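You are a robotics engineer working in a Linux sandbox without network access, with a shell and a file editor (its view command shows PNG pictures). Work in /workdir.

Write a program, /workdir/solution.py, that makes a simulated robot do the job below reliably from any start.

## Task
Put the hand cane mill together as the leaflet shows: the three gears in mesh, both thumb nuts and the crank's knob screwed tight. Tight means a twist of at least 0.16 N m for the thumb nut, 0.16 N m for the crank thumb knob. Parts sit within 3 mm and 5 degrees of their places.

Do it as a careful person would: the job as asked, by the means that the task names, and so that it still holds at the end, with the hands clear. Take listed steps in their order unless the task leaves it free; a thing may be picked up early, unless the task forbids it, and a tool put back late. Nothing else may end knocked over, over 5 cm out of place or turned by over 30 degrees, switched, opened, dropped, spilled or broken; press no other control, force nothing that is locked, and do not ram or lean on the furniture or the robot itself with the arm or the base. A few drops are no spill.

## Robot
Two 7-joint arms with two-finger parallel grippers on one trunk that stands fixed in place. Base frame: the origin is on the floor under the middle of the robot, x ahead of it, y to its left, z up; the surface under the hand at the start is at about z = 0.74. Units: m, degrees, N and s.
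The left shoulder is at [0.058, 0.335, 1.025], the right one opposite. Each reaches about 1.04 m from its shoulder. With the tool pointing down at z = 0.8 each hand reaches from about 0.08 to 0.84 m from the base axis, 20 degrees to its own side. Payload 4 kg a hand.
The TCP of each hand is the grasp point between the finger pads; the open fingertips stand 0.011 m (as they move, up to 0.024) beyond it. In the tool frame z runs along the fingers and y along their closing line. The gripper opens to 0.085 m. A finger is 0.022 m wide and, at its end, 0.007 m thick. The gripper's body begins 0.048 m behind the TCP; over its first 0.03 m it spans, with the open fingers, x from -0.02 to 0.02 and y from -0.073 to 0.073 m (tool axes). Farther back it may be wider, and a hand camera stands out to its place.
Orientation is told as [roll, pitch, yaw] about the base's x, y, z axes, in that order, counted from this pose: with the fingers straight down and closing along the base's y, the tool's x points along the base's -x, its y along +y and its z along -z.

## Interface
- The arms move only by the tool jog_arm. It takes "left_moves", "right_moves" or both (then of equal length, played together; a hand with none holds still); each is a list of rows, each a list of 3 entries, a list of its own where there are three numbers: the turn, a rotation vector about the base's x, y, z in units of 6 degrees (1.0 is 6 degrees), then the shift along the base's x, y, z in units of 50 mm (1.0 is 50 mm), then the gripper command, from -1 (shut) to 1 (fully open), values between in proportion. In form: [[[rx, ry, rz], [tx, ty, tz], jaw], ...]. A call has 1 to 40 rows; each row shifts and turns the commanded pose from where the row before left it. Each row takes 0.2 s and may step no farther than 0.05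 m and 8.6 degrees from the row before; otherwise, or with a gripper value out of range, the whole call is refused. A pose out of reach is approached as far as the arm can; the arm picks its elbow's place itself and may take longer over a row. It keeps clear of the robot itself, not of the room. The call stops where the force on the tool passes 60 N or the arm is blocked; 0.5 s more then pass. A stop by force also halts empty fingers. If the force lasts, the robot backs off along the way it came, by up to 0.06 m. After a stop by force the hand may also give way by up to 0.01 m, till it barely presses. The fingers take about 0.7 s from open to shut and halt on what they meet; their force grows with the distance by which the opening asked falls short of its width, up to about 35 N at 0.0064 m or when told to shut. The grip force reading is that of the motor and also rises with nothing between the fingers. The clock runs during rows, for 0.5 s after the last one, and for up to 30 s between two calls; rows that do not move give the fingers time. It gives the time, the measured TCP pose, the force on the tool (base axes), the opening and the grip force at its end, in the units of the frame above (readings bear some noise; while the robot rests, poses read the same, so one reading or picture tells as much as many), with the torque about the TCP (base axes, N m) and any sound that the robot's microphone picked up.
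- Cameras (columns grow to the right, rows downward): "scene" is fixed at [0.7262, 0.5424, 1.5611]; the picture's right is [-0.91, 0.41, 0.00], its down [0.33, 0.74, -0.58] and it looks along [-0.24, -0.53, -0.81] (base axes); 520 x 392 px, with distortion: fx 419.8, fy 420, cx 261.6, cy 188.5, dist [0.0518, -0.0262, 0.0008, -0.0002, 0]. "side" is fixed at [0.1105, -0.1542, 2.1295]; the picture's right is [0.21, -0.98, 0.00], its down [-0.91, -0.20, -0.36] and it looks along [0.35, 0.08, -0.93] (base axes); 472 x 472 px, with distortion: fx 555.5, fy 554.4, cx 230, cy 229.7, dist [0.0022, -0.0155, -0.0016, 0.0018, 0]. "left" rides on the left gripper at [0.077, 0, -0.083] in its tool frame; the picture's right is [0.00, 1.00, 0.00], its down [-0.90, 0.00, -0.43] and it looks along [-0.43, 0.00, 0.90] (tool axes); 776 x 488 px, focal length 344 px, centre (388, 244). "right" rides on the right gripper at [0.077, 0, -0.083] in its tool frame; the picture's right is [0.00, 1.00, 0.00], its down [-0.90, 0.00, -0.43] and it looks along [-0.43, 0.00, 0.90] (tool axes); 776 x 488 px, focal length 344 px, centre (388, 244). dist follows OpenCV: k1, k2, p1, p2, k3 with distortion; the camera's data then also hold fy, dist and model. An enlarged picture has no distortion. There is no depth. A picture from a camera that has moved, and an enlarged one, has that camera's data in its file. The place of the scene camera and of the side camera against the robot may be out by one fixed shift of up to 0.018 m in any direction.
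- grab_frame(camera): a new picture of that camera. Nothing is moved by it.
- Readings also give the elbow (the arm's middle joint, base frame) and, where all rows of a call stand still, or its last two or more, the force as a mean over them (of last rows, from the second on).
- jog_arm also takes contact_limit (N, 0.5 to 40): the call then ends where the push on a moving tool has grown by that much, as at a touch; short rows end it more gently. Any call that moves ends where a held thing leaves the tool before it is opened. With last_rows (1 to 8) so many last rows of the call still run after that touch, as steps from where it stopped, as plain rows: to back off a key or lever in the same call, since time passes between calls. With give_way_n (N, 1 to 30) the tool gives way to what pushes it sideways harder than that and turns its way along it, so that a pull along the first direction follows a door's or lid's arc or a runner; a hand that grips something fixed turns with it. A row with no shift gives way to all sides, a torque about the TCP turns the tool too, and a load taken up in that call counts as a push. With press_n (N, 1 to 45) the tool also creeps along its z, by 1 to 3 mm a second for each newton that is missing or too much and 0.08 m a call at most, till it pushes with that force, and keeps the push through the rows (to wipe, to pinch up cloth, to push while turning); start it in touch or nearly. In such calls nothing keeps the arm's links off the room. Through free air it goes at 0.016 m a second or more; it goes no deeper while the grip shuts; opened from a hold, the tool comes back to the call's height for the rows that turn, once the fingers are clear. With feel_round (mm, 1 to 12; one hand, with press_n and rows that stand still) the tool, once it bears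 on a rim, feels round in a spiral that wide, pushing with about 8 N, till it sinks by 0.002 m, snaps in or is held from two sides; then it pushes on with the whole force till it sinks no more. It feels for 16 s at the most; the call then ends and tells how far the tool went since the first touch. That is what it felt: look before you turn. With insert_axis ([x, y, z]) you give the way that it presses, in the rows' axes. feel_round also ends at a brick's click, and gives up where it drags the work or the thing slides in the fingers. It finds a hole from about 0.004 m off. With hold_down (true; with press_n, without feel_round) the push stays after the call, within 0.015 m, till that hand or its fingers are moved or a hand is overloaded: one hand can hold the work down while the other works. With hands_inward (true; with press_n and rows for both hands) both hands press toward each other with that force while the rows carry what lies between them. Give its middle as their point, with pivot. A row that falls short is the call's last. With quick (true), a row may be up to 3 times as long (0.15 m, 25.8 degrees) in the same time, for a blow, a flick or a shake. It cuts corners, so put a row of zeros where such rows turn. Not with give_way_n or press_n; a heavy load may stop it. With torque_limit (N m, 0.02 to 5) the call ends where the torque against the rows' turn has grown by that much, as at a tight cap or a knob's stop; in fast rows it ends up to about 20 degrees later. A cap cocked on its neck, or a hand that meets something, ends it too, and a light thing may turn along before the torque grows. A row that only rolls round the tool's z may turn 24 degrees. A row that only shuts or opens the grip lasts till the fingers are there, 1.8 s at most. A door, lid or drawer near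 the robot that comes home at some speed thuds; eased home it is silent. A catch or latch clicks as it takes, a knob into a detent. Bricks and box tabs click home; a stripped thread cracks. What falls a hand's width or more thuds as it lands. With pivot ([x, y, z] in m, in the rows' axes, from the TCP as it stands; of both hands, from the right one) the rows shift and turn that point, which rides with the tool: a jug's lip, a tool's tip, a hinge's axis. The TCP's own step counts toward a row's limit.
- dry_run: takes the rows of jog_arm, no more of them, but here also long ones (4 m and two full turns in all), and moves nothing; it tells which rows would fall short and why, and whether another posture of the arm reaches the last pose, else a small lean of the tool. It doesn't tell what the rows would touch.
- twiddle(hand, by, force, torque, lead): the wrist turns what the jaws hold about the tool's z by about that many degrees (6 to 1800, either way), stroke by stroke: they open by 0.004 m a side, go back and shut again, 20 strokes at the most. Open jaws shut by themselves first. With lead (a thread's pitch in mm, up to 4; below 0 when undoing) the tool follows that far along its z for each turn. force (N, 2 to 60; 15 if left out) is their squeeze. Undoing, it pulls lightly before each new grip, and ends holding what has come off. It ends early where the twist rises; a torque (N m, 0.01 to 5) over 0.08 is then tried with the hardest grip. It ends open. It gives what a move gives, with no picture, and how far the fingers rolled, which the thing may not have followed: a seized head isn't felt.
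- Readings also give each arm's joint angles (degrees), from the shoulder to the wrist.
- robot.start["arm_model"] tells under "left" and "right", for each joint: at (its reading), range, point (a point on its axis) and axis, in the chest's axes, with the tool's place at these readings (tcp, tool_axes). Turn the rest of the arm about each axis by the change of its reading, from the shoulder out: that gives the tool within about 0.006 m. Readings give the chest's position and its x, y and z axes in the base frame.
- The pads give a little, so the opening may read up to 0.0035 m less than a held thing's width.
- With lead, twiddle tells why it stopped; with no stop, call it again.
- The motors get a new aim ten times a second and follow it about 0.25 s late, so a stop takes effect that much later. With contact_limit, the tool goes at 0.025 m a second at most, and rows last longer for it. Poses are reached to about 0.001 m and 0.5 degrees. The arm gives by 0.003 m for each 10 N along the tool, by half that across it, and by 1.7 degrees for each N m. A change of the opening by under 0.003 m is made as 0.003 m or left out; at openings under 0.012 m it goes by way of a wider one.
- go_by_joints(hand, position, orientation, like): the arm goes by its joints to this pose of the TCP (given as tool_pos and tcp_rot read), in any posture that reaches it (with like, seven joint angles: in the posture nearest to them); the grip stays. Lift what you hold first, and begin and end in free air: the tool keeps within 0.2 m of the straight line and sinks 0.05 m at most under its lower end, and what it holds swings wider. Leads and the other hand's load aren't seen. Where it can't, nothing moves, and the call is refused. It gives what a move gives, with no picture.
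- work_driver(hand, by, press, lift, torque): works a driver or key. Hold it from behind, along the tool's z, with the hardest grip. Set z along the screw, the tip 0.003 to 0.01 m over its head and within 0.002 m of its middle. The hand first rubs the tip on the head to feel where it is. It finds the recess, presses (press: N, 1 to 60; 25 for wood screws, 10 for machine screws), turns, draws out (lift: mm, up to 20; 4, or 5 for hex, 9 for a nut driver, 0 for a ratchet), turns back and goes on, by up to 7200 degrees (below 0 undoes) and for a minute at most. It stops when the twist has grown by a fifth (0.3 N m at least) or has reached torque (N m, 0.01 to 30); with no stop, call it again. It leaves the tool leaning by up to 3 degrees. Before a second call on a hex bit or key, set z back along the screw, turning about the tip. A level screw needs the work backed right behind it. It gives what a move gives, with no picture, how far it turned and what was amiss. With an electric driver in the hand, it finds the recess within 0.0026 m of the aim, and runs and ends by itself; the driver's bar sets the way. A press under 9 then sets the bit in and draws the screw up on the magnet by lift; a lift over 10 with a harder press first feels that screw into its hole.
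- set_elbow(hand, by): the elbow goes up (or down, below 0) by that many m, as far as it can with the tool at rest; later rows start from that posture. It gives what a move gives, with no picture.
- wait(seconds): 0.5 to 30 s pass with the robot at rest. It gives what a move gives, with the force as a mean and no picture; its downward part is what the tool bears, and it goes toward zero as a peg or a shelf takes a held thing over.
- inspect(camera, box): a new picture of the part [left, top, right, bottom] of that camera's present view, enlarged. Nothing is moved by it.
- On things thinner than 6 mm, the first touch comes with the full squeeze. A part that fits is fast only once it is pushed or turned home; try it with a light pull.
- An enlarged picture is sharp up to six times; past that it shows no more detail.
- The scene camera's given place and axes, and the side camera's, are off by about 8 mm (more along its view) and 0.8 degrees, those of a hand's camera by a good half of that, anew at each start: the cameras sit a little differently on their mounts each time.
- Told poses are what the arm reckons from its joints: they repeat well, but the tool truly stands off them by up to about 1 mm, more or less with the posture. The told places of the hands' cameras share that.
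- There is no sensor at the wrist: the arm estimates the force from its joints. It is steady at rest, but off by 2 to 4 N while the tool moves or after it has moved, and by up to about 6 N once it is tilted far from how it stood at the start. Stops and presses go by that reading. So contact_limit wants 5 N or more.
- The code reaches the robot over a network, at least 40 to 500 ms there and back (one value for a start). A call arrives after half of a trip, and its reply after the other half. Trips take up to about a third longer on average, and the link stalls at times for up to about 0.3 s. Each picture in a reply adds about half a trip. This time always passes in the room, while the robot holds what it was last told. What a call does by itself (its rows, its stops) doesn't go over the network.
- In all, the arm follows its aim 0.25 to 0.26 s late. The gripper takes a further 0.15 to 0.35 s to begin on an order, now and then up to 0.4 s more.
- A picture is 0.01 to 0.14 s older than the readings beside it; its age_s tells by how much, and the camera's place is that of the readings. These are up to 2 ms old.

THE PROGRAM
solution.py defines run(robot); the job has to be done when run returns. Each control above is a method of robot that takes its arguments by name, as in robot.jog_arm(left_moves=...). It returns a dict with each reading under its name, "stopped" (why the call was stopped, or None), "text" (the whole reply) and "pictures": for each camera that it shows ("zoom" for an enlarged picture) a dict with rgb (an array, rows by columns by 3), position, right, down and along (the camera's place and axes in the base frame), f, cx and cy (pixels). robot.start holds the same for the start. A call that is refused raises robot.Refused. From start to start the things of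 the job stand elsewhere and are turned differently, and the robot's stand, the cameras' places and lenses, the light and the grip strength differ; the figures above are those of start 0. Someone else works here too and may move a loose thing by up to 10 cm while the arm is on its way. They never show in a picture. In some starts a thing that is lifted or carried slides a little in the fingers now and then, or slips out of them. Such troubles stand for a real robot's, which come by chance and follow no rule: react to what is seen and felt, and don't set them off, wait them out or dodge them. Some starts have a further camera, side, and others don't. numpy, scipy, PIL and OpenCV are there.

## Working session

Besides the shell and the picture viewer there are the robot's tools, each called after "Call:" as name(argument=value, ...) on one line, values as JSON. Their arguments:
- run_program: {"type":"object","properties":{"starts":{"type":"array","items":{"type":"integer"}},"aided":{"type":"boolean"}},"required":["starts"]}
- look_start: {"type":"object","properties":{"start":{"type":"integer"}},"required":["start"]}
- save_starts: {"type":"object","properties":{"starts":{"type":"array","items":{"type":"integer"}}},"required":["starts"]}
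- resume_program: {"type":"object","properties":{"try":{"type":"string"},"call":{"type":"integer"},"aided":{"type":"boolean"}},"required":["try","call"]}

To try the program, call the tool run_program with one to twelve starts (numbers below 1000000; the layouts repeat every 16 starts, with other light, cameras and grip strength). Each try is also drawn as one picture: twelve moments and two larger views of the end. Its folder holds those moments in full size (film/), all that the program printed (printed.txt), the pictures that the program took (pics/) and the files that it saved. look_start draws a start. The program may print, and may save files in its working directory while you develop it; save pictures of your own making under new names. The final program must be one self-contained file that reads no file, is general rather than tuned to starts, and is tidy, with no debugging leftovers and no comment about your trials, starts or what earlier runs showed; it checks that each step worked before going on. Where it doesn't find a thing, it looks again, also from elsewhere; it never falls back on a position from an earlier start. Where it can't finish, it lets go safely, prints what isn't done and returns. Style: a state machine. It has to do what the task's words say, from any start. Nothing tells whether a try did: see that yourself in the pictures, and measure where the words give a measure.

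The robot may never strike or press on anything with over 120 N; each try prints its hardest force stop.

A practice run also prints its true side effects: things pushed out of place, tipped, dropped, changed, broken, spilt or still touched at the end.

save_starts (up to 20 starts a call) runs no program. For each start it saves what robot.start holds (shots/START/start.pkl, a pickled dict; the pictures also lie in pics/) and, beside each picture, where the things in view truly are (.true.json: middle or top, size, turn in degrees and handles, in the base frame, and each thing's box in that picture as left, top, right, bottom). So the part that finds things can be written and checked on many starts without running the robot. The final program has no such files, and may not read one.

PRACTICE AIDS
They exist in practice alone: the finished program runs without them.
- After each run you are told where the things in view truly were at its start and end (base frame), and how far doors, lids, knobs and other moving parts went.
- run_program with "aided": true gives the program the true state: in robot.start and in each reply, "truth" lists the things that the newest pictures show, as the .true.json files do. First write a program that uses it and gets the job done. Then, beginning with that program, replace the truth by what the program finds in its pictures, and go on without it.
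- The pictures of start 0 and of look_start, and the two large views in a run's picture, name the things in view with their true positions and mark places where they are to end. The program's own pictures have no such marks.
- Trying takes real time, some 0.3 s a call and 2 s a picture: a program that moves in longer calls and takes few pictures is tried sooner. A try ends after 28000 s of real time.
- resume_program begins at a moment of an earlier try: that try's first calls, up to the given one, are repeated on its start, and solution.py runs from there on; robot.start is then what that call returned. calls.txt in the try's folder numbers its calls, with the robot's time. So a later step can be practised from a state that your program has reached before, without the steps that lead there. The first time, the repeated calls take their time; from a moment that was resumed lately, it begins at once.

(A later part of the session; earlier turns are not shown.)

```bash
cd /workdir; cat src/36_kinds.py src/40_scene.py src/32_search.py
```

```text
# ---------------------------------------------------------------- kinds of part and the leaflet's steps

Grip = collections.namedtuple("Grip", "tool hold width cost opening")
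ALL_ROUND = range(0, 360, 15)
ANY_PITCH = sorted({sign * pitch for sign in (-1, 1)
                    for pitch in (0, 4, 7, 10, 15, 22, 30, 38, 45, 60, 75, 90, 105, 120, 135, 150, 165, 180)})[1:]
SMALL_PITCH = (0, -5, 5, -10, 10, -20, 20)
SIDEWAYS = (-105, -90, -75, -60, 60, 75, 90, 105)
SIDE_ROOM, LEAST_SIDE_ROOM = 5, 2.5
LETTING_GO = 3


def grips(point, width, depth, spins=ALL_ROUND, pitches=ANY_PITCH, rolls=(0,), cost=0):
    """Ways to pinch a part at a point, with the fingertips reaching past it by depth (mm).

    A pitch turns the tool about its closing line; a roll has the pads meet the faces askew.
    """
    found, point = [], np.array(point) * MM
    for spin, pitch, roll in itertools.product(spins, pitches, rolls):
        R = turn_z(spin) @ turn((0, 1, 0), pitch) @ DOWN
        tool = Pose(point + R[:, 2] * (depth - tip_reach(width)) * MM, R).turned(turn(R[:, 0], roll), point)
        found.append(Grip(tool, tool.inverse(), width, cost + 2 * abs(roll), width + 2 * SIDE_ROOM))
    return found


class Looks:
    """How a kind of part shows when it lies about.

    rests: the tilts (degrees) in which it lies on a level top; leans: further tilts, against an edge
    spins: the turns about its own axis that a search has to tell apart
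    faint: whether its edges have to be picked out by its colour
    """

    def __init__(self, tint, rests, leans, spins=(0,), faint=False):
        self.tint, self.rests, self.leans, self.spins = tint, rests, leans, spins
        self.edge_tint = tint if faint else None


class Kind:
    """One kind of part.

    period: the turn about its axis after which it looks the same (0 for a round part)
    drop: from how far above its seat (mm) it may be let go
    margin: how far the hands keep away from it while it lies about (mm)
    """

    def __init__(self, name, shape, count, looks, grips, period=0, drop=0, margin=2.5, heavy=False):
        self.name, self.shape, self.count, self.looks, self.grips = name, shape, count, looks, grips
        self.period, self.drop, self.margin, self.heavy = period, drop, margin, heavy
        self.tools = Pose.stack([grip.tool for grip in grips])
        self.holds = Pose.stack([grip.hold for grip in grips])
        self.costs = np.array([grip.cost for grip in grips], float)

    @functools.lru_cache(maxsize=None)
    def admits(self, index):
        """Whether the part leaves the opened gripper room to come to this grip."""
        grip = self.grips[index]
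        skin = gripper_shape(grip.opening).skin
        if any(self.shape.distance(grip.tool.backed(d * MM)(skin)).min() < MM for d in (0, 20)):
            return False
        return self.shape.distance(grip.hold.inverse()(gripper_shape(grip.width).skin)).min() > -0.7 * MM


def roller_grips(square_middle):
    """By the square, by the neck, across the drum, or by the drum's two end faces."""
    lengthwise = Pose((0, 0, 46 * MM), turn((1, 0, 0), 90))
    by_ends = [grip._replace(tool=lengthwise @ grip.tool, hold=grip.hold @ lengthwise.inverse())
               for grip in grips((0, 0, 0), 60, -9.5, (0, 180), range(0, 360, 10), cost=16)]
    return (grips((0, 0, square_middle), 10, 7, range(0, 360, 90), cost=4) + grips((0, 0, 84), 14, 5)
            + grips((0, 0, 47), 44, 12, cost=6) + grips((0, 0, 47), 44, 7, range(0, 360, 10), SIDEWAYS, cost=12)
            + by_ends)


RED, GREEN, ORANGE = Tint(3, 18, (0.3, 1)), Tint(138, 25, (0.3, 1)), Tint(28, 14, (0.6, 1))
BRASS, STEEL, BLACK = Tint(38, 22, (0.3, 1)), Tint(saturation=(0, 0.2), value=(0.3, 1)), Tint(value=(0, 0.33))
ROLLER_LOOKS = Looks(STEEL, (0, 90), (74, 82, 98, 106))
THUMB_LEANS = (15, 30, 45, 60, 75, 90, 120, 145, 165)

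GUIDE = Kind("cane guide", guide_shape(), 1, Looks(RED, (0, 90), (60, 75, 105, 120), faint=True),
             grips((0, 0, 53), 6, 8, (0, 180)) + grips((0, 0, 48), 32, 8, (90, 270), cost=6)
             + grips((0, 0, 11), 6, 8, (0, 180), cost=15)
             + [grip for z in (31, 14, 48) for depth in (2, 0.7)
                for grip in grips((0, 0, z), 32, depth, (90, 270), cost=21 - 3 * depth + 0.2 * abs(z - 31))],
             period=180, drop=2)
BUSH = Kind("bronze bush", bush_shape(), 3, Looks(BRASS, (0, 180, 70, 90), (18, 36, 54, 112, 135, 160)),
            grips((0, 0, 15.5), 28, 6) + grips((0, 0, 15.5), 28, 2.5, cost=5) + grips((0, 0, 5.5), 20, 3.5, cost=8),
            drop=5)
SHORT_ROLLER = Kind("short roller", roller_shape(110), 2, ROLLER_LOOKS, roller_grips(100), 90, 3, 5, heavy=True)
LONG_ROLLER = Kind("long roller", roller_shape(122.5, 134), 1, ROLLER_LOOKS, roller_grips(110), 90, 3, 5, heavy=True)
SLEEVE = Kind("spacer sleeve", sleeve_shape(), 2, Looks(BLACK, (0, 90), (70, 80)),
              grips((0, 0, 58), 18, 9) + grips((0, 0, 35), 18, 7, cost=6) + grips((0, 0, 12), 18, 9, cost=6)
              + [grip for z in (58, 35, 12) for grip in grips((0, 0, z), 18, 4, ALL_ROUND, SIDEWAYS, cost=18)],
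              drop=12, margin=4)
BRIDGE = Kind("mill bridge", bridge_shape(), 1, Looks(GREEN, (0,), (8, 16), (0, 90, 180, 270)),
              grips((0, 0, 5), 58, 4.5, (90, 270), SMALL_PITCH, (0, -4, 4, -7, 7, -10, 10))
              + grips((0, 0, 5), 58, 2, (90, 270), SMALL_PITCH, (0, -4, 4), cost=10),
              period=360, drop=6)
NUT = Kind("thumb nut", thumb_shape(14.8, 8, 4, 14, 4.3), 2, Looks(STEEL, (0, 180), THUMB_LEANS),
           grips((0, 0, 9), 30, 6) + grips((0, 0, 9), 30, 2, cost=8))
GEAR = Kind("brass gear", gear_shape(), 3, Looks(BRASS, (0, 180), (14, 28, 45, 90, 145, 165), (0, 7.5, 15, 22.5)),
            grips((0, 0, 16), 22, 4.5) + grips((0, 0, 16), 22, 1, cost=8)
            + grips((0, 0, 5), 54, 4, range(0, 360, 30), cost=20),
            period=90, drop=3)
CRANK = Kind("mill crank", crank_shape(), 1, Looks(STEEL, (0,), (15, 80, 95), (90, 270)),
             grips((0, 0, 6), 24, 4.5, (90, 270), SMALL_PITCH, (0, -4, 4))
             + grips((0, 28, 7), 16, 4, (90, 270), cost=20) + grips((0, -35, 7), 16, 4, (90, 270), cost=30)
             + grips((*HANDLE, 40), 18, 9, (0, 180), cost=40),
             period=360, drop=2)
KNOB = Kind("crank thumb knob", thumb_shape(15.15, 8.5, 6, 18, 3.4), 1, Looks(BLACK, (0, 180), THUMB_LEANS),
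            grips((0, 0, 12), 30, 6) + grips((0, 0, 12), 30, 2, cost=8))

ROLLERS, KEYED, THREADED = [LONG_ROLLER, SHORT_ROLLER], [GEAR, CRANK], [NUT, KNOB]
FAMILIES = ([BRIDGE], [GEAR], [GUIDE], [BUSH], [SLEEVE], ROLLERS, [CRANK], [KNOB], [NUT])
KINDS = [kind for family in FAMILIES for kind in family]
SQUARES = {SHORT_ROLLER: square_shape(110), LONG_ROLLER: square_shape(122.5, 134), GEAR: gear_bore_shape()}

# seat: the part's place on the base; entry: how far above it (mm) the part first meets the mill;
# period: the turn about its axis after which the seat is the same (0 where any turn will do).
Step = collections.namedtuple("Step", "kind seat entry period")

STEPS = (
    [Step(GUIDE, SLOT, 10, 180)]
    + [Step(BUSH, at_mm(*at, -11.5), 11.5, 0) for at in HOLES]
    + [Step(kind, at_mm(*at, -8), 16, 0) for kind, at in zip((SHORT_ROLLER, SHORT_ROLLER, LONG_ROLLER), HOLES)]
    + [Step(SLEEVE, at_mm(*at, 0), 98, 0) for at in STUDS]
    + [Step(BRIDGE, at_mm(0, 0, 70), 56, 360)]
    + [Step(NUT, at_mm(*at, 80), 18, 0) for at in STUDS]
    + [Step(GEAR, at_mm(*at, 82, yaw), entry, 90) for at, yaw, entry in zip(HOLES[::-1], (0, 24.5, 5.5), (44, 20, 20))]
    + [Step(CRANK, at_mm(*HOLES[2], 104), 22, 360), Step(KNOB, at_mm(*HOLES[2], 116), 10, 0)]
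)


# ---------------------------------------------------------------- what stands where

FAR = 30 * MM

Top = collections.namedtuple("Top", "z x y")
TABLE_TOP = Top(-30, (-440, 340), (-560, 620))
BOARD_TOP = Top(-22, (-170, 149), (-400, 400))
RAIL_TOPS = Top(-14, (55, 125), (-329, -201))
BASE_TOP = Top(0, (-68, 68), (-104, 104))
MILL_TOPS = ((BUSH, Top(8, (-60, 60), (-75, 75))), (SHORT_ROLLER, Top(68, (-55, 55), (-95, 95))),
             (BRIDGE, Top(80, (-35, 35), (-98, 98))), (GEAR, Top(92, (-50, 50), (-95, 95))),
             (GEAR, Top(104, (-40, 40), (-55, 55))), (CRANK, Top(115, (0, 36), (-80, 70))))


class Thing:
    """A shape at its place; the hands keep margin (mm) away from it."""

    def __init__(self, shape, pose, margin):
        self.shape, self.pose, self.margin = shape, pose, margin * MM

    @property
    def middle(self):
        return self.pose(self.shape.middle)

    def distance(self, P):
        """The least distance of the points from this thing, counted up to FAR."""
        hull = self.pose(self.shape.hull)
        P = P[P[:, 2] < hull[:, 2].max() + FAR]
        P = P[((P > hull.min(0) - FAR) & (P < hull.max(0) + FAR)).all(1)]
        return min(self.shape.distance(self.pose.local(P)).min(), FAR) if len(P) else FAR


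class Part(Thing):
    def __init__(self, kind, pose):
        super().__init__(kind.shape, pose, kind.margin)
        self.kind, self.step, self.tight = kind, None, False

    def trade_kinds(self, other):
        self.kind, other.kind = other.kind, self.kind
        self.shape, other.shape = self.kind.shape, other.kind.shape


def over_seat(part, seat):
    return np.hypot(*(part.pose.p - seat.p)[:2]) < 8 * MM and part.pose.tilt < 25


def crowding(P, things, least=1.0):
    """A cost for how near the points come to the things; infinite within that share of a thing's margin."""
    cost = 0.0
    for thing in things:
        margins = thing.distance(P) / thing.margin
        if margins < least:
            return np.inf
        cost += 4 * max(0.0, 3 - margins) ** 2 + 200 * max(0.0, 1 - margins)
    return cost


class Scene:
    """The base with its board and table, the parts, and whatever else is in the way."""

    def __init__(self, base):
        self.base = base
        self.table, self.board = Thing(TABLE, base, 0.7), Thing(BOARD, base, 0.7)
        self.fixed = [self.table, self.board, Thing(BASE, base, 1.0), Thing(FIXTURES, base, 1.0)]
        self.clutter, self.parts, self.vacated = [], [], []

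    def things(self, *without):
        return [thing for thing in self.fixed + self.clutter + self.parts if thing not in without]

    def loose(self, *kinds):
        return [part for part in self.parts if part.kind in kinds and part.step is None]

    def forget(self, part):
        """Note that the part is not where it was thought to be."""
        self.parts.remove(part)
        self.vacated.append(part)

    def seated(self):
        return [part for part in self.parts if part.step is not None]

    def seated_at(self, step):
        return next((part for part in self.parts if part.step is step), None)

    def roller_under(self, seat):
        rollers = [part for part in self.seated() if part.kind in ROLLERS]
        return min(rollers, key=lambda roller: np.linalg.norm(roller.pose.p - seat.p))

    def tops(self):
        """The level tops that a part can come to lie on, in the base's frame."""
        fitted = [part.kind for part in self.seated()]
        return [TABLE_TOP, BOARD_TOP, RAIL_TOPS, BASE_TOP] + [top for kind, top in MILL_TOPS if kind in fitted]

    def depth(self, P, things):
        """How deep each point lies inside the things (below 0 outside them)."""
        return -np.min([thing.shape.distance(thing.pose.local(P)) for thing in things], 0)

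    def overlap(self, kind, pose):
        """How deep a part in this pose would reach into anything else; infinite if its middle is taken."""
        solid = [thing for thing in self.things() if thing.shape is not FIXTURES]
        depth = self.depth(pose(np.vstack([kind.shape.middle, kind.shape.skin, kind.shape.flesh])), solid)
        return depth.max() if depth[0] < 0 else np.inf

    def missing(self, kind):
        return kind.count - sum(part.kind is kind for part in self.parts)

    def without(self, part):
        scene = copy.copy(self)
        scene.parts = [other for other in self.parts if other is not part]
        return scene

    def mill(self):
        """The base with all that sits on it, in the base's frame."""
        return Assembly([(BASE, Pose())]
                        + [(part.shape, self.base.inverse() @ part.pose) for part in self.seated()])

    def occluders(self, *without):
        return [(thing.shape, thing.pose) for thing in self.things(self.table, self.board, *without)]


# ---------------------------------------------------------------- searching for shapes

BINS = 8
OUTLINE_POINTS = 64


def percent(shares):
    return np.round(100 * shares).astype(np.int8)


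class EdgeMap:
    """A view at a coarse scale: how much (in percent) each pixel looks like an edge of each direction."""

    def __init__(self, view, depth, pixel=0.8 * MM):
        self.view = view
        scale = min(1.0, depth / view.f / pixel)
        size = np.round(view.size * scale).astype(int)
        small = cv2.resize(view.rgb, tuple(size), interpolation=cv2.INTER_AREA)
        self.f, self.centre = view.f * scale, (view.centre + 0.5) * scale - 0.5
        self.width, self.height = size
        tones = cv2.GaussianBlur(np.sqrt(small.astype(np.float32) + 12), (0, 0), 0.7)
        gx, gy = cv2.Sobel(tones, -1, 1, 0), cv2.Sobel(tones, -1, 0, 1)
        a, b = (gx * gx - gy * gy).sum(2), 2 * (gx * gy).sum(2)
        power, heading = (a * a + b * b) ** 0.25, 0.5 * np.arctan2(b, a)
        grid = np.stack(np.meshgrid(np.arange(size[0]), np.arange(size[1])), -1)
        step = np.stack([np.cos(heading), np.sin(heading)], -1)
        ridge = (power >= sample(power, grid + step)) & (power >= sample(power, grid - step))
        clean = np.maximum(power - 2 * max(np.median(power), 0.3), 0)
        strength = (ridge * clean / (clean + 1.5)).astype(np.float32)
        if view.mask is not None:
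            strength *= cv2.resize(view.mask, tuple(size), interpolation=cv2.INTER_AREA)
        self.free = self.free_of_blockers(scale, depth)
        self.maps = np.stack([percent(self.spread(strength, heading, k) * self.free) for k in range(BINS)])
        self.busy, self.coloured = percent(cv2.dilate(strength * self.free, np.ones((21, 21))) * self.free), {}

    @staticmethod
    def spread(strength, heading, k):
        off = np.abs(wrap(heading - k * np.pi / BINS, np.pi)) / (np.pi / BINS)
        near = strength * np.clip(1.7 - off, 0, 1).astype(np.float32)
        wide = np.maximum(0.85 * cv2.dilate(near, np.ones((3, 3))), 0.5 * cv2.dilate(near, np.ones((5, 5))))
        wide = np.maximum(near, wide)
        return wide - 0.6 * cv2.GaussianBlur(wide, (0, 0), 7)

    def free_of_blockers(self, scale, depth):
        free = np.ones((self.height, self.width), np.uint8)
        for shape, pose in self.view.blockers:
            for solid in shape.solids:
                P = pose(solid.skin(10 * MM))
                ahead = self.view.camera.local(P)[:, 2]
                P = P[(ahead > 0.02) & (ahead < depth)]
                if len(P) > 3:
                    hull = cv2.convexHull(np.round(self.view.project(P) * scale).astype(np.int32))
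                    cv2.fillConvexPoly(free, hull, 0)
        return cv2.erode(free, np.ones((5, 5)), borderValue=0)

    def blobs(self, tint):
        """Where something of this colour may be: near its pixels and near edges."""
        if tint not in self.coloured:
            colour = cv2.resize(tint.match(self.view.hsv), (self.width, self.height), interpolation=cv2.INTER_AREA)
            self.coloured[tint] = (cv2.dilate(colour, np.ones((9, 9))) * self.busy).astype(np.int8)
        return self.coloured[tint]

    def pixels(self, C):
        """Flat pixel indices for points in the camera's frame, clipped to the blank border."""
        zoom = np.float32(self.f) / np.maximum(C[2], np.float32(0.01))
        u = np.clip(C[0] * zoom + np.float32(self.centre[0] + 0.5), 0, self.width - 1)
        v = np.clip(C[1] * zoom + np.float32(self.centre[1] + 0.5), 0, self.height - 1)
        return v.astype(np.int32) * self.width + u.astype(np.int32)

    def lookup(self, image, P):
        return image.ravel()[self.pixels(self.view.camera.local(P).T.astype(np.float32))]

    def score(self, shape, poses, shifts):
        """Mean edge response, and the share in view, for each pose moved by each shift."""
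        camera = self.view.camera
        outlines = [outline(shape, pose.local(camera.p)) for pose in poses]
        P = camera.local(np.array([pose(points) for pose, (points, _) in zip(poses, outlines)]))
        T = np.array([tangents @ pose.R.T for pose, (_, tangents) in zip(poses, outlines)]) @ camera.R
        along = T[..., :2] - P[..., :2] / P[..., 2:] * T[..., 2:]
        bins = np.round(np.arctan2(along[..., 0], -along[..., 1]) * BINS / np.pi).astype(np.int32) % BINS
        P, shifts = P.astype(np.float32), (shifts @ camera.R).astype(np.float32)
        index = self.pixels([P[..., k, None] + shifts[:, k] for k in range(3)])
        share = self.free.ravel()[index].sum(1, np.int16) / OUTLINE_POINTS
        index += bins[..., None] * (self.width * self.height)
        total = self.maps.ravel()[index].sum(1, np.int16) / (100 * OUTLINE_POINTS)
        return total / np.maximum(share, 0.6), share


def outline(shape, eye):
    """A fixed number of the edge points that show from about this viewpoint."""
    offset = eye - shape.middle
    key = tuple(np.round(unit(offset) * 7).astype(int)), int(round(2 * np.log2(np.linalg.norm(offset))))
    return outline_from(shape, *key)


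@functools.lru_cache(maxsize=None)
def outline_from(shape, direction, octave):
    eye = shape.middle + unit(direction) * 2 ** (octave / 2)
    points, tangents = shape.edges(eye)
    seen = ~shape.hides(points, eye) & (np.abs((tangents * unit(eye - points)).sum(1)) < 0.96)
    seen = np.flatnonzero(seen) if seen.any() else np.arange(len(points))
    chosen = seen[np.linspace(0, len(seen) - 1, OUTLINE_POINTS).astype(int)]
    return points[chosen], tangents[chosen]


def grid_shifts(half_width, step):
    ticks = np.arange(-round(half_width / step), round(half_width / step) + 1) * step
    x, y = np.meshgrid(ticks, ticks)
    return np.column_stack([x.ravel(), y.ravel(), np.zeros(x.size)])


def joint_score(maps, shape, poses, shifts):
    """The score over several views, those that fit best counting most; zero where none sees."""
    total = np.zeros((len(poses), len(shifts)))
    weight, best = total.copy(), total.copy()
    for edge_map in maps:
        score, share = edge_map.score(shape, poses, shifts)
        counts = np.clip(2.5 * share - 1, 0, 1)
        total += counts * score
        weight += counts
        best = np.maximum(best, counts * score)
    doubt = 0.3 if len(maps) > 1 else 1e-3
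    return 0.75 * total / (weight + doubt) + 0.25 * best


def best_placings(maps, shape, poses, shifts, count=1, apart=6 * MM):
    """The best few of the shifted poses, no two of them alike, with their scores."""
    chunk = max(1, 6000 // len(shifts))
    score = np.vstack([joint_score(maps, shape, poses[k:k + chunk], shifts)
                       for k in range(0, len(poses), chunk)])
    probes = shape.skin[::max(1, len(shape.skin) // 12)]
    found = []
    for flat in np.argsort(-score, axis=None)[:60 * count]:
        i, j = np.unravel_index(flat, score.shape)
        pose = poses[i].shifted(shifts[j])
        if all(np.abs(pose(probes) - other(probes)).max() > apart for _, other in found):
            found.append((float(score[i, j]), pose))
        if len(found) == count:
            break
    return found


def align(shape, poses, views, half_width, known, count=1, others=(), across=UP):
    """Search about the given poses, in the plane across a direction, and fit the best placings closely."""
    middle = poses[0](shape.middle)
    step = max(1.0 * MM, half_width / 14)
    maps = [EdgeMap(v, np.linalg.norm(middle - v.camera.p), 0.55 * step) for v in views]
    shifts = grid_shifts(half_width, step) @ shortest_turn(UP, across).T
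    fits = [fit_pose(shape, pose, views, known, max(1.2, step / MM), others)
            for _, pose in best_placings(maps, shape, poses, shifts, count, 2.5 * step)]
    return max(fits, key=lambda fit: fit.support)
```

```bash
cd /workdir; cat src/42_arm.py src/44_planning.py
```

```text
# ---------------------------------------------------------------- the arms

class Trouble(Exception):
    """A step did not go as it should."""


class NoWay(Trouble):
    """An arm can't get where it should."""


class Link:
    """The robot, with its latest readings."""

    def __init__(self, robot):
        self.robot, self.reading = robot, dict(robot.start)

    def call(self, control, **arguments):
        try:
            reply = getattr(self.robot, control)(**arguments)
        except self.robot.Refused as refusal:
            raise Trouble(f"{control} was refused: {refusal}")
        self.reading.update(reply)
        DEV.called(control, arguments, reply)  #DEV
        return reply


def between(start, goal, shares, extra_roll=0):
    """Poses on the straight way to goal: the tool's axis swings over while the tool rolls about it."""
    swing = shortest_turn(start.axis, goal.axis)
    roll = Pose(R=(swing @ start.R).T @ goal.R).yaw + extra_roll
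    swings = Rotation.from_rotvec(np.outer(shares, rotvec(swing)), degrees=True).as_matrix()
    rolls = Rotation.from_rotvec(np.outer(shares, UP * roll), degrees=True).as_matrix()
    return Pose(start.p + np.outer(shares, goal.p - start.p), swings @ start.R @ rolls)


def leg(start, goal, shift=0.045, degrees=8.0, extra_roll=0, eased=True):
    """The poses of a straight move, no farther apart than shift and degrees."""
    probe = between(start, goal, [0.0, 0.1], extra_roll)
    distance, angle = (10 * value for value in probe[0].gap(probe[1]))
    count = int(np.ceil(max(distance / shift, angle / degrees, 1e-3) * (1.55 if eased else 1)))
    shares = np.arange(1, count + 1) / count
    path = between(start, goal, shares * shares * (3 - 2 * shares) if eased else shares, extra_roll)
    return [path[k] for k in range(count)]


class Arm:
    """One arm with its gripper and its camera."""

    def __init__(self, link, name):
        self.link, self.name, self.side = link, name, 1 if name == "left" else -1
        start, model = link.reading, link.reading["arm_model"][name]
        chest = Pose(start["chest position"], np.transpose(start["chest axes"]))
        shoulder, elbow, wrist, tcp = chest([*model["point"][1::2], model["tcp"]])
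        self.shoulder = shoulder
        self.upper, self.fore, self.hand = np.linalg.norm(np.diff([shoulder, elbow, wrist, tcp], axis=0), axis=1)
        self.mount = Mount()
        self.lens = View(start["pictures"][name], self.mount)
        self.eye = self.pose.inverse() @ self.lens.told
        self.aim, self.opening = self.pose, FULL_OPENING
        self.load = self.hold = self.other = None
        self.span, self.shunned, self.bias = 0, [], np.zeros(3)

    def read(self, what):
        return np.array(self.link.reading[f"{self.name}_{what}"], float)

    @property
    def pose(self):
        R = Rotation.from_euler("xyz", self.read("tcp_rot"), degrees=True).as_matrix()
        return Pose(self.read("tool_pos"), R @ DOWN)

    @property
    def width(self):
        return int(np.clip(np.round(self.read("gripper_width") / MM), 0, FULL_OPENING))

    @property
    def body(self):
        return Thing(gripper_shape(self.width), self.pose, 2.5)

    @property
    def pinching(self):
        """Whether the jaws are shut on something as wide as expected."""
        return self.opening == 0 and -4.5 < self.width - self.span < 2.5

    @property
    def folded(self):
        """Whether the shoulder has swung through its dead point, past which its range is short."""
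        return self.read("joint angles")[1] < 0

    # ---- reach

    def posture(self, tool):
        """The reach to spare (m), the upper arm's lean and the wrist's swivel, bend and roll, with the elbow up."""
        reach = tool.p - tool.axis * self.hand - self.shoulder
        length, along = np.linalg.norm(reach, axis=-1, keepdims=True), unit(reach)
        outward = np.array([0, 0.2 * self.side, 1])
        elbow_hinge = unit(np.cross(outward, along))
        cosine = np.clip((self.fore ** 2 + length ** 2 - self.upper ** 2) / (2 * self.fore * length), -1, 1)
        forearm = along * cosine - np.cross(along, elbow_hinge) * np.sqrt(1 - cosine ** 2)
        hinge = np.cross(forearm, tool.axis)
        roll = np.degrees(np.arctan2(-dot(hinge, tool.R[..., 0]), -dot(hinge, tool.R[..., 1])))
        return (self.upper + self.fore - length[..., 0], angle_between(reach - forearm * self.fore, UP),
                angle_between(hinge, elbow_hinge), angle_between(forearm, tool.axis), roll)

    def strain(self, tool):
        """A cost for how hard the arm finds these tool poses; infinite where it can't take them."""
        spare, lean, swivel, bend, roll = self.posture(tool)
        cost = (40 * np.maximum(1 - spare / 0.035, 0) ** 2 + 4 * np.maximum(14 - spare / MM, 0) + 0.03 * np.abs(roll)
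                + 0.4 * np.maximum(np.abs(roll) - 100, 0) + np.maximum(35 - bend, 0)
                + np.maximum(bend - 103, 0) + 0.3 * np.maximum(swivel - 80, 0) + 1.5 * np.maximum(20 - lean, 0))
        for pose in self.shunned:
            alike = (np.linalg.norm(tool.p - pose.p, axis=-1) < 0.1) & ((tool.R * pose.R).sum((-1, -2)) > 2.96)
            cost = cost + 40 * alike
        able = ((spare > 0.004) & (spare < 0.42) & (np.abs(roll) < 152) & (swivel < 125)
                & (bend > 18) & (bend < 113) & (lean > 5))
        return np.where(able, cost, np.inf)

    def unwinding(self, start, goal):
        """The full turns of roll to add on the way to goal, so that the wrist stays in its range."""
        rolls = self.posture(between(start, goal, np.linspace(0, 1, 25)))[-1]
        first = rolls[0] + 360 * np.round((self.side * self.read("joint angles")[6] - rolls[0]) / 360)
        return 360 * np.round((rolls[-1] - first - wrap(np.diff(rolls)).sum()) / 360)

    # ---- moving

    def rows(self, poses):
        jaw = float(2 * self.opening / FULL_OPENING - 1)
        return {f"{self.name}_moves": [[(rotvec(b.R @ a.R.T) / 6).tolist(), ((b.p - a.p) / 0.05).tolist(), jaw]
                                       for a, b in zip([self.aim] + poses, poses)]}

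    def can_follow(self, poses):
        stride = int(np.ceil(len(poses) / 39))
        return not any("fall short" in key for key in self.link.call("dry_run", **self.rows(poses[::-stride][::-1])))

    def track(self, aim=None):
        """Keep count of the commanded pose: the one aimed at, drawn toward the one that was reached."""
        on_course = aim is not None and aim.gap(self.pose)[0] < 1.6 * MM and aim.gap(self.pose)[1] < 1
        self.aim = between(aim, self.pose, [0.35])[0] if on_course else self.pose
        if self.load:
            self.load.pose = self.pose @ self.hold

    def play(self, poses, **options):
        """Run through the poses, and return why the arm stopped, if it did."""
        for k in range(0, len(poses), 40):
            stopped = self.link.call("jog_arm", **self.rows(poses[k:k + 40]), **options)["stopped"]
            if stopped or "press_n" in options or "give_way_n" in options:
                self.track()
            elif k + 40 < len(poses):
                self.aim = poses[k + 39]
            else:
                self.track(poses[-1])
            if stopped:
                return stopped
        return None

    def follow(self, poses):
        """Run through the poses and come to rest."""
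        stopped = self.play(poses + poses[-1:] * 2)
        if stopped and self.load is None and "left the tool" in stopped:
            nearest = int(np.argmin([pose.gap(self.pose) @ np.array([1, MM]) for pose in poses]))
            stopped = self.play(leg(self.aim, poses[nearest]) + poses[nearest:] + poses[-1:])
        if stopped:
            raise Trouble(f"the {self.name} arm was stopped: {stopped}")

    def move(self, goal, shift=0.03):
        self.follow(leg(self.aim, goal, shift))

    def settle(self, goal, point, tolerance, tries=3):
        """Bring the tool to goal, until a point that rides with it is that near its place sideways."""
        for _ in range(tries):
            self.move(goal, 0.015)
            if np.hypot(*(point - self.pose(goal.local(point)))[:2]) < tolerance:
                break

    def feel(self, goal, newtons):
        """Move straight toward goal, until it is reached or a touch ends the move."""
        stopped = self.play(leg(self.aim, goal, 0.005, 3.0, eased=False) + [goal] * 2, contact_limit=newtons)
        if stopped and self.load and "left the tool" in stopped:
            raise Trouble(f"the {self.load.kind.name} left the fingers")

    def press(self, newtons, rows=5, **options):
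        """Push straight down with this force."""
        self.play([self.aim] * rows, press_n=newtons, insert_axis=[0, 0, -1], **options)

    def unfold(self):
        """Take the same pose with the shoulder swung back through its dead point."""
        first, second, third, *rest = self.read("joint angles").tolist()
        self.link.call("go_by_joints", hand=self.name, position=self.read("tool_pos").tolist(),
                       orientation=self.read("tcp_rot").tolist(),
                       like=[wrap(first + 180), -second, wrap(third + 180), *rest])
        self.track()

    def set_jaws(self, opening):
        self.opening = min(opening, FULL_OPENING)
        self.play([self.aim])

    def twiddle(self, degrees, torque):
        """Screw down what lies between the jaws, and tell whether the twist rose to the torque."""
        self.load = None
        reply = self.link.call("twiddle", hand=self.name, by=degrees, torque=torque, lead=THREAD_PITCH)
        self.opening = self.width
        self.track()
        return "twist" in (reply["stopped"] or "")

    # ---- looking

    def look(self, centre=None, radius=None):
        """A picture of the hand's camera: all of it, or enlarged about a ball."""
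        if centre is None:
            picture = self.link.call("grab_frame", camera=self.name)["pictures"][self.name]
        else:
            picture = self.link.call("inspect", camera=self.name, box=self.box(centre, radius))["pictures"]["zoom"]
        blockers = [(fingers_shape(self.width), self.pose), (self.other.body.shape, self.other.pose)]
        view = View(picture, self.mount, blockers)
        view.told.p = self.pose(self.eye.p)
        return view

    def box(self, centre, radius):
        lens = self.lens
        x, y, depth = (self.pose @ self.eye @ self.mount.error).local(centre)
        depth = max(depth, 0.03)
        share = np.clip(2 * lens.f * radius * np.hypot(depth, y) / depth ** 2 / lens.size[1], 1 / 6, 1)
        size = lens.size * share
        corner = np.clip(lens.centre + lens.f * np.array([x, y]) / depth - size / 2, 0, lens.size - size)
        return [float(value) for value in (*corner, *(corner + size))]


# ---------------------------------------------------------------- planning moves and grips

STANDOFF = 80 * MM
HOVER = 12 * MM
PASSING_COST = 45
REGRIPPING_COST = 300

Placing = collections.namedtuple("Placing", "cost tool drop")
Taking = collections.namedtuple("Taking", "cost arm part grip")
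Meeting = collections.namedtuple("Meeting", "cost grip pose")
NOWHERE = Placing(np.inf, None, 0)


def swept(width, poses):
    return np.vstack([pose(gripper_shape(min(width, FULL_OPENING)).skin) for pose in poses])


def lean_cost(tool):
    lean = angle_between(tool.axis, -UP)
    return np.where(lean < 70, 0.5 * lean + 1.5 * np.maximum(lean - 40, 0), np.inf)


def cheapest(bounds, evaluate, limit=np.inf, tries=400):
    """The best result of evaluate(index), trying the lowest bounds first while they can still win."""
    best = None
    for index in np.argsort(bounds)[:tries]:
        if bounds[index] >= limit:
            break
        result = evaluate(int(index))
        if result and result.cost < limit:
            best, limit = result, result.cost
    return best


def within_reach(arm, tool):
    """The tool pose, drawn level toward the shoulder as far as the reach asks for."""
    inward = unit((arm.shoulder - tool.p) * [1, 1, 0])
    for _ in range(40):
        if arm.posture(tool)[0] > 0.01:
            break
        tool = tool.shifted(0.005 * inward)
    return tool


def most_upright(arm, tool, pivot):
    """The tool pose, swung about the pivot as near to straight down as the reach allows."""
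    poses = between(tool, tool.turned(shortest_turn(tool.axis, -UP), pivot), np.linspace(1, 0, 21))
    return poses[int(np.argmax(np.minimum(arm.posture(poses)[0], 8 * MM)))]


def routes(scene, arm, goal):
    """Free ways to the goal, the lowest first: up, across and down again."""
    start, things = arm.aim, scene.things(arm.load) + [arm.other.body]
    skin = gripper_shape(arm.width).skin
    if arm.load:
        skin = np.vstack([skin, arm.hold(arm.load.shape.skin)])

    def room(a, b, extra_roll=0):
        P = np.vstack([pose(skin) for pose in leg(a, b, 0.015, 6.0, extra_roll, eased=False)])
        return min(thing.distance(P) for thing in things)

    def via(tool, height):
        return within_reach(arm, tool.raised(max(height - tool.p[2], 0)))

    low, high = sorted((start.p[2], goal.p[2]))
    for height in [low, *np.arange(max(low + 0.02, high - 0.06), high + 0.3, 0.025)]:
        first, second = (start, goal) if height == low else (via(start, height), via(goal, height))
        extra_roll = arm.unwinding(first, second)
        if room(first, second, extra_roll) > 20 * MM and min(room(start, first), room(second, goal)) > 0:
            pace = (0.035, 7.0) if arm.load else (0.045, 8.0)
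            yield leg(start, first, *pace) + leg(first, second, *pace, extra_roll) + leg(second, goal, *pace)


def travel(scene, arm, goal):
    distance, angle = arm.pose.gap(goal)
    if distance < 8 * MM and angle < 3:
        return arm.move(goal)
    for path in itertools.islice(routes(scene, arm, goal), 3):
        if arm.can_follow(path):
            return arm.follow(path)
    arm.shunned.append(goal)
    raise NoWay(f"the {arm.name} arm finds no way there")


def viewpoints(arm, target, distances, leans, aside=0.0):
    """Tool poses that aim the camera at the target, with the lean of the line of sight."""
    cameras = []
    for distance, lean, heading, roll in itertools.product(distances, leans, range(0, 360, 30), range(0, 360, 30)):
        if lean > 0 or heading == 0:
            R = turn(turn_z(heading)[1], lean) @ DOWN @ turn_z(roll)
            cameras.append(Pose(target - R[:, 2] * distance, R @ turn((1, 0, 0), -aside)))
    return Pose.stack(cameras) @ arm.eye.inverse()


class Planner:
    """Finds the grips and tool poses that bring a part to its seat."""

    def __init__(self, scene, step):
        self.scene, self.step, self.kind = scene, step, step.kind
        self.seats = Pose.stack([(scene.base @ step.seat).spun(a) for a in range(0, 360, step.period or 15)])
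        self.checked = {}

    # ---- placing

    def placing_strain(self, arm, tools):
        cost = lean_cost(tools) + np.maximum(arm.strain(tools), arm.strain(tools.raised(self.step.entry * MM + HOVER)))
        return cost + self.step_cost(tools)

    def step_cost(self, tools):
        if self.kind in THREADED:
            lean = angle_between(tools.axis, -UP)
            return np.where(lean < 10.5, 4 * lean, np.inf)
        return 0

    def placing_room(self, part, tool, width):
        """The cost of the crowding at the seat, and from how high the part has to be let go."""
        key = width, tuple(np.round(tool.p * 2000)), tuple(np.round(tool.R[:, 1:].ravel() * 100))
        if key not in self.checked:
            options = []
            for drop in sorted({0, self.kind.drop / 2, self.kind.drop}):
                low = tool.raised(drop * MM)
                down = swept(width, [low.raised(h * self.step.entry * MM) for h in (0, 0.3, 0.6, 1)])
                away = swept(width + 2 * LETTING_GO, [low.backed(d * STANDOFF) for d in (0, 0.2, 0.5, 1)])
                options.append((crowding(np.vstack([down, away]), self.scene.things(part)) + drop, drop))
                if options[-1][0] < drop + 3:
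                    break
            self.checked[key] = min(options)
        return self.checked[key]

    def placing(self, arm, part, hold, width, limit=np.inf, near=None):
        """The best way for this arm to seat the part as it holds it."""
        tools = self.seats @ hold.inverse()
        strains = self.placing_strain(arm, tools)
        if near is not None:
            strains = strains + 0.3 * angle_between(tools.R[..., 0], near.R[:, 0])

        def evaluate(k):
            cost, drop = self.placing_room(part, tools[k], width)
            return Placing(strains[k] + cost, tools[k], drop * MM)

        return cheapest(strains, evaluate, limit) or NOWHERE

    def placing_bounds(self, arm):
        if (arm, "bounds") not in self.checked:
            tools = self.seats[:, None] @ self.kind.holds.inverse()
            self.checked[arm, "bounds"] = self.placing_strain(arm, tools).min(0)
        return self.checked[arm, "bounds"]

    # ---- taking

    def taking_bounds(self, arm, part):
        tools = part.pose @ self.kind.tools
        strains = [arm.strain(pose) for pose in (tools, tools.backed(STANDOFF), tools.raised(30 * MM))]
        return self.kind.costs + lean_cost(tools) + np.max(strains, 0) + self.sag(tools, part.pose)

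    def sag(self, tools, poses):
        """A cost for how hard a heavy part's weight twists it about the closing line."""
        if not self.kind.heavy:
            return 0
        lever = (poses @ at_mm(z=47)).p - (tools @ at_mm(z=12)).p
        return 2500 * np.maximum(np.abs(dot(np.cross(lever, UP), tools.R[..., 1])) - 0.008, 0)

    def taking(self, arm, part, index, cost):
        """The grip with its crowding added to the cost, the jaws opened less where room is short."""
        if not self.kind.admits(index):
            return Taking(np.inf, arm, part, None)
        grip, things, options = self.kind.grips[index], self.scene.things(part), []
        tool = part.pose @ grip.tool
        up = swept(grip.width, [tool.raised(h * MM) for h in (0, 15, 35)])
        for room, penalty in ((SIDE_ROOM, 0), (LEAST_SIDE_ROOM, 25)):
            if not options or options[0].cost > cost + penalty:
                grip = grip._replace(opening=int(grip.width + 2 * room))
                toward = swept(grip.opening, [tool.backed(d * STANDOFF) for d in (0, 0.2, 0.5, 1)])
                options.append(Taking(cost + penalty + crowding(np.vstack([toward, up]), things, 0.2), arm, part, grip))
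        return min(options, key=lambda option: option.cost)

    def direct(self, arm, part, limit):
        """The best grip with which this arm both takes and seats the part."""
        bounds = self.taking_bounds(arm, part)

        def evaluate(k):
            grip = self.kind.grips[k]
            cost = bounds[k] + self.placing(arm, part, grip.hold, grip.width, limit - bounds[k]).cost
            return cost < limit and self.taking(arm, part, k, cost)

        return cheapest(bounds + self.placing_bounds(arm), evaluate, limit, 1500)

    # ---- passing a part from hand to hand

    def final_grips(self, arm, part):
        """The grips with which this arm can seat the part, with their costs, the best first."""
        if arm not in self.checked:
            bounds, found = self.kind.costs + self.placing_bounds(arm), []
            for k in np.argsort(bounds)[:min(np.isfinite(bounds).sum(), 500)]:
                grip = self.kind.grips[k]
                cost = grip.cost + self.placing(arm, part, grip.hold, grip.width).cost
                if np.isfinite(cost) and self.kind.admits(int(k)):
                    found.append((cost, grip))
            self.checked[arm] = sorted(found, key=lambda entry: entry[0])
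        return self.checked[arm]

    def meeting(self, giver, part, hold, width, limit=np.inf):
        """Where and how the other hand best takes the part from the giver."""
        held_by = Thing(gripper_shape(width), hold.inverse(), 2.0)
        opened = Thing(gripper_shape(min(width + 2 * LETTING_GO, FULL_OPENING)), hold.inverse(), 2.0)
        options = self.final_grips(giver.other, part)

        def evaluate(k):
            cost, grip = options[k]
            toward = swept(grip.opening, [grip.tool.backed(d * STANDOFF) for d in (0, 0.3, 1)])
            cost += crowding(toward, [held_by])
            if cost < limit:
                cost += crowding(swept(grip.width, [grip.tool]), [opened])
            place = cost < limit and self.meeting_place(giver, part, hold, width, grip)
            return place and Meeting(cost + place.cost, grip, place.pose)

        return cheapest([cost for cost, _ in options], evaluate, limit)

    def meeting_place(self, giver, part, hold, width, grip):
        tools = meeting_tools(giver.side).shifted(self.scene.base.p * [1, 0, 1])
        poses = tools @ hold
        takers = poses @ grip.tool
        costs = 100 * (tools.p[:, 2] - self.scene.base.p[2]) + self.sag(tools, poses) + self.sag(takers, poses)
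        for arm, stack in ((giver, tools), (giver.other, takers)):
            costs = costs + np.maximum(arm.strain(stack), arm.strain(stack.backed(STANDOFF)))
            costs = costs + 0.5 * np.maximum(angle_between(stack.axis, -UP) - 75, 0)

        def evaluate(k):
            P = np.vstack([swept(w, [tool, tool.backed(STANDOFF)])
                           for w, tool in ((width, tools[k]), (grip.opening, takers[k]))]
                          + [poses[k](part.shape.skin)])
            free = all(thing.distance(P) > 25 * MM for thing in self.scene.things(part))
            return free and Meeting(costs[k] - 10, grip, poses[k])

        return cheapest(costs - 10, evaluate, tries=40)

    def relayed(self, arm, part, limit):
        """The best grip with which this arm takes the part to pass it on."""
        options = limit > PASSING_COST and self.final_grips(arm.other, part)
        if not options:
            return None
        bounds = self.taking_bounds(arm, part) + PASSING_COST
        takings = [self.taking(arm, part, int(k), bounds[k]) for k in np.argsort(bounds)[:300]
                   if bounds[k] + options[0][0] < limit]

        def evaluate(k):
            cost, _, _, grip = takings[k]
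            meeting = self.meeting(arm, part, grip.hold, grip.width, limit - cost)
            return meeting and Taking(cost + meeting.cost, arm, part, grip)

        return cheapest([taking.cost + options[0][0] + 10 for taking in takings], evaluate, limit, 14)

    def anyhow(self, arm, part, limit):
        """The best grip with which this arm takes the part to set it down in a better place."""
        bounds = self.taking_bounds(arm, part) + REGRIPPING_COST
        return cheapest(bounds, lambda k: self.taking(arm, part, k, bounds[k]), limit)

    def best_taking(self, arms, parts):
        best = None
        for plan, part, arm in itertools.product((self.direct, self.relayed, self.anyhow), parts, arms):
            best = plan(arm, part, best.cost if best else 3 * REGRIPPING_COST) or best
        return best


def in_the_way(scene, arms, step, part):
    """The loose part that keeps the hands from this one, if there is one."""
    def distance(other):
        return np.linalg.norm(other.middle - part.middle)

    for other in sorted(scene.without(part).loose(*KINDS), key=distance)[:4]:
        planner = Planner(scene.without(other), step)
        if any(planner.anyhow(arm, part, 2 * REGRIPPING_COST) for arm in arms):
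            return other
    return None


def setting_down(scene, arm):
    """A tool pose that rests the arm's load on a free place, upright if that can be."""
    part, kind = arm.load, arm.load.kind
    x, y = np.meshgrid(np.arange(-300, 0, 30), np.arange(-300, 360, 30))
    spots = np.column_stack([x.ravel(), y.ravel(), np.where(x.ravel() > BOARD_TOP.x[0], BOARD_TOP.z, TABLE_TOP.z)])
    spots = scene.base(spots[np.abs(spots[:, 0] - BOARD_TOP.x[0]) > kind.shape.radius / MM + 5] * MM)
    upper = [thing for thing in scene.things(part) if thing not in (scene.table, scene.board)]
    room = -scene.depth(spots + UP * 10 * MM, upper) - kind.shape.radius
    spots, room = spots[room > 15 * MM], room[room > 15 * MM]
    rests = [attitudes(kind, tilt)[0].spun(spin) for tilt in kind.looks.rests
             for spin in (range(0, 360, 30) if tilt % 180 and kind.period != 180 else (0,))]
    penalties = np.repeat([40 * (rest.tilt > 1) for rest in rests] + [150], 12)
    rests = [at_mm(yaw=yaw) @ rest for rest in rests + [resting(kind.shape, part.pose.R)] for yaw in range(0, 360, 30)]
    tools = Pose.stack(rests) @ arm.hold.inverse()
    tools = Pose(tools.p + spots[:, None], np.broadcast_to(tools.R, (len(spots), *tools.R.shape)))
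    costs = (lean_cost(tools) + np.maximum(arm.strain(tools), arm.strain(tools.backed(STANDOFF)))
             + penalties + 600 * np.maximum(0.08 - room, 0)[:, None] + 60 * np.abs(spots[:, 1:2] - scene.base.p[1]))

    def evaluate(k):
        tool = tools[np.unravel_index(k, costs.shape)]
        P = swept(arm.span + 2 * LETTING_GO, [tool.backed(d * STANDOFF) for d in (0, 0.5, 1)])
        cost = min(crowding(P + UP * drop * MM, scene.things(part)) + 10 * drop for drop in (0, 3, 8))
        return Placing(costs.flat[k] + cost, tool, 0)

    return cheapest(costs.ravel(), evaluate, tries=1500) or NOWHERE


def pressing(scene, arm, bush, top):
    """A tool pose that sets the shut fingertips flat on the top of a bush."""
    tools = Pose.stack([Pose(top, turn_z(yaw) @ turn((0, 1, 0), pitch) @ DOWN).backed(tip_reach(0) * MM)
                        for yaw in ALL_ROUND for pitch in (0, 4, -4)])
    bounds = (20 * lean_cost(tools) + np.maximum(arm.strain(tools), arm.strain(tools.backed(STANDOFF)))
              + 0.05 * angle_between(tools.R[..., 0], arm.pose.R[:, 0]))

    def evaluate(k):
        P = swept(0, [tools[k].raised(d * STANDOFF) for d in (0, 0.2, 0.5)])
        return Placing(bounds[k] + crowding(P, scene.things(bush)), tools[k], 0)

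    return cheapest(bounds, evaluate) or NOWHERE


def peeking(arm, tool, target):
    """The tool pose, moved aside as far as its camera needs to see the target past the load."""
    P = Pose(target)(Rod(10, -12, 8).skin(5 * MM))

    def cost(pose):
        eye, blockers = pose(arm.eye.p), [(arm.load.shape, pose @ arm.hold), (fingers_shape(arm.width), pose)]
        hidden = np.any([shape.hides(place.local(P), place.local(eye)) for shape, place in blockers], 0)
        return 100 * hidden.mean() + 200 * tool.gap(pose)[0] + min(arm.strain(pose), 1000) / 4

    asides = itertools.product((0, -30), (0, 25, -25, 50, -50))
    return min((within_reach(arm, tool.shifted(tool.R[:, :2] @ aside * [MM, MM, 0])) for aside in asides), key=cost)


def steadying(scene, arm, crank, knob_seat):
    """A tool pose that pinches the crank's counterweight, clear of the hand that turns the knob."""
    options = grips((*COUNTERWEIGHT, 14), 31, 7, pitches=(-90, -80, -70, -60, 60, 70, 80, 90))
    tools = crank.pose @ Pose.stack([grip.tool for grip in options])
    things = scene.things(crank) + [Thing(TURNING_HAND, knob_seat, 6)]
    across = 0.5 * np.abs(angle_between(tools.R[..., 1], crank.pose.R[:, 1]) - 90)
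    bounds = across + np.maximum(arm.strain(tools), arm.strain(tools.backed(STANDOFF)))

    def evaluate(k):
        P = swept(31 + 2 * SIDE_ROOM, [tools[k].backed(d * STANDOFF) for d in (0, 0.3, 1)])
        return Placing(bounds[k] + crowding(P, things), tools[k], 0)

    return cheapest(bounds, evaluate) or NOWHERE


@functools.lru_cache(maxsize=None)
def meeting_tools(side):
    """Poses in which a hand may hold a part out to the other, before the base and above its top."""
    spots = list(itertools.product((-0.22, -0.15), (-0.08, 0.04), (0.11, 0.16, 0.22)))
    turns = [turn_z(side * heading) @ turn((1, 0, 0), -side * lean) @ DOWN @ turn_z(roll)
             for heading in (0, 30) for lean in range(0, 91, 15) for roll in range(0, 360, 30)]
    return Pose.stack([Pose(spot, R) for spot in spots for R in turns])
```

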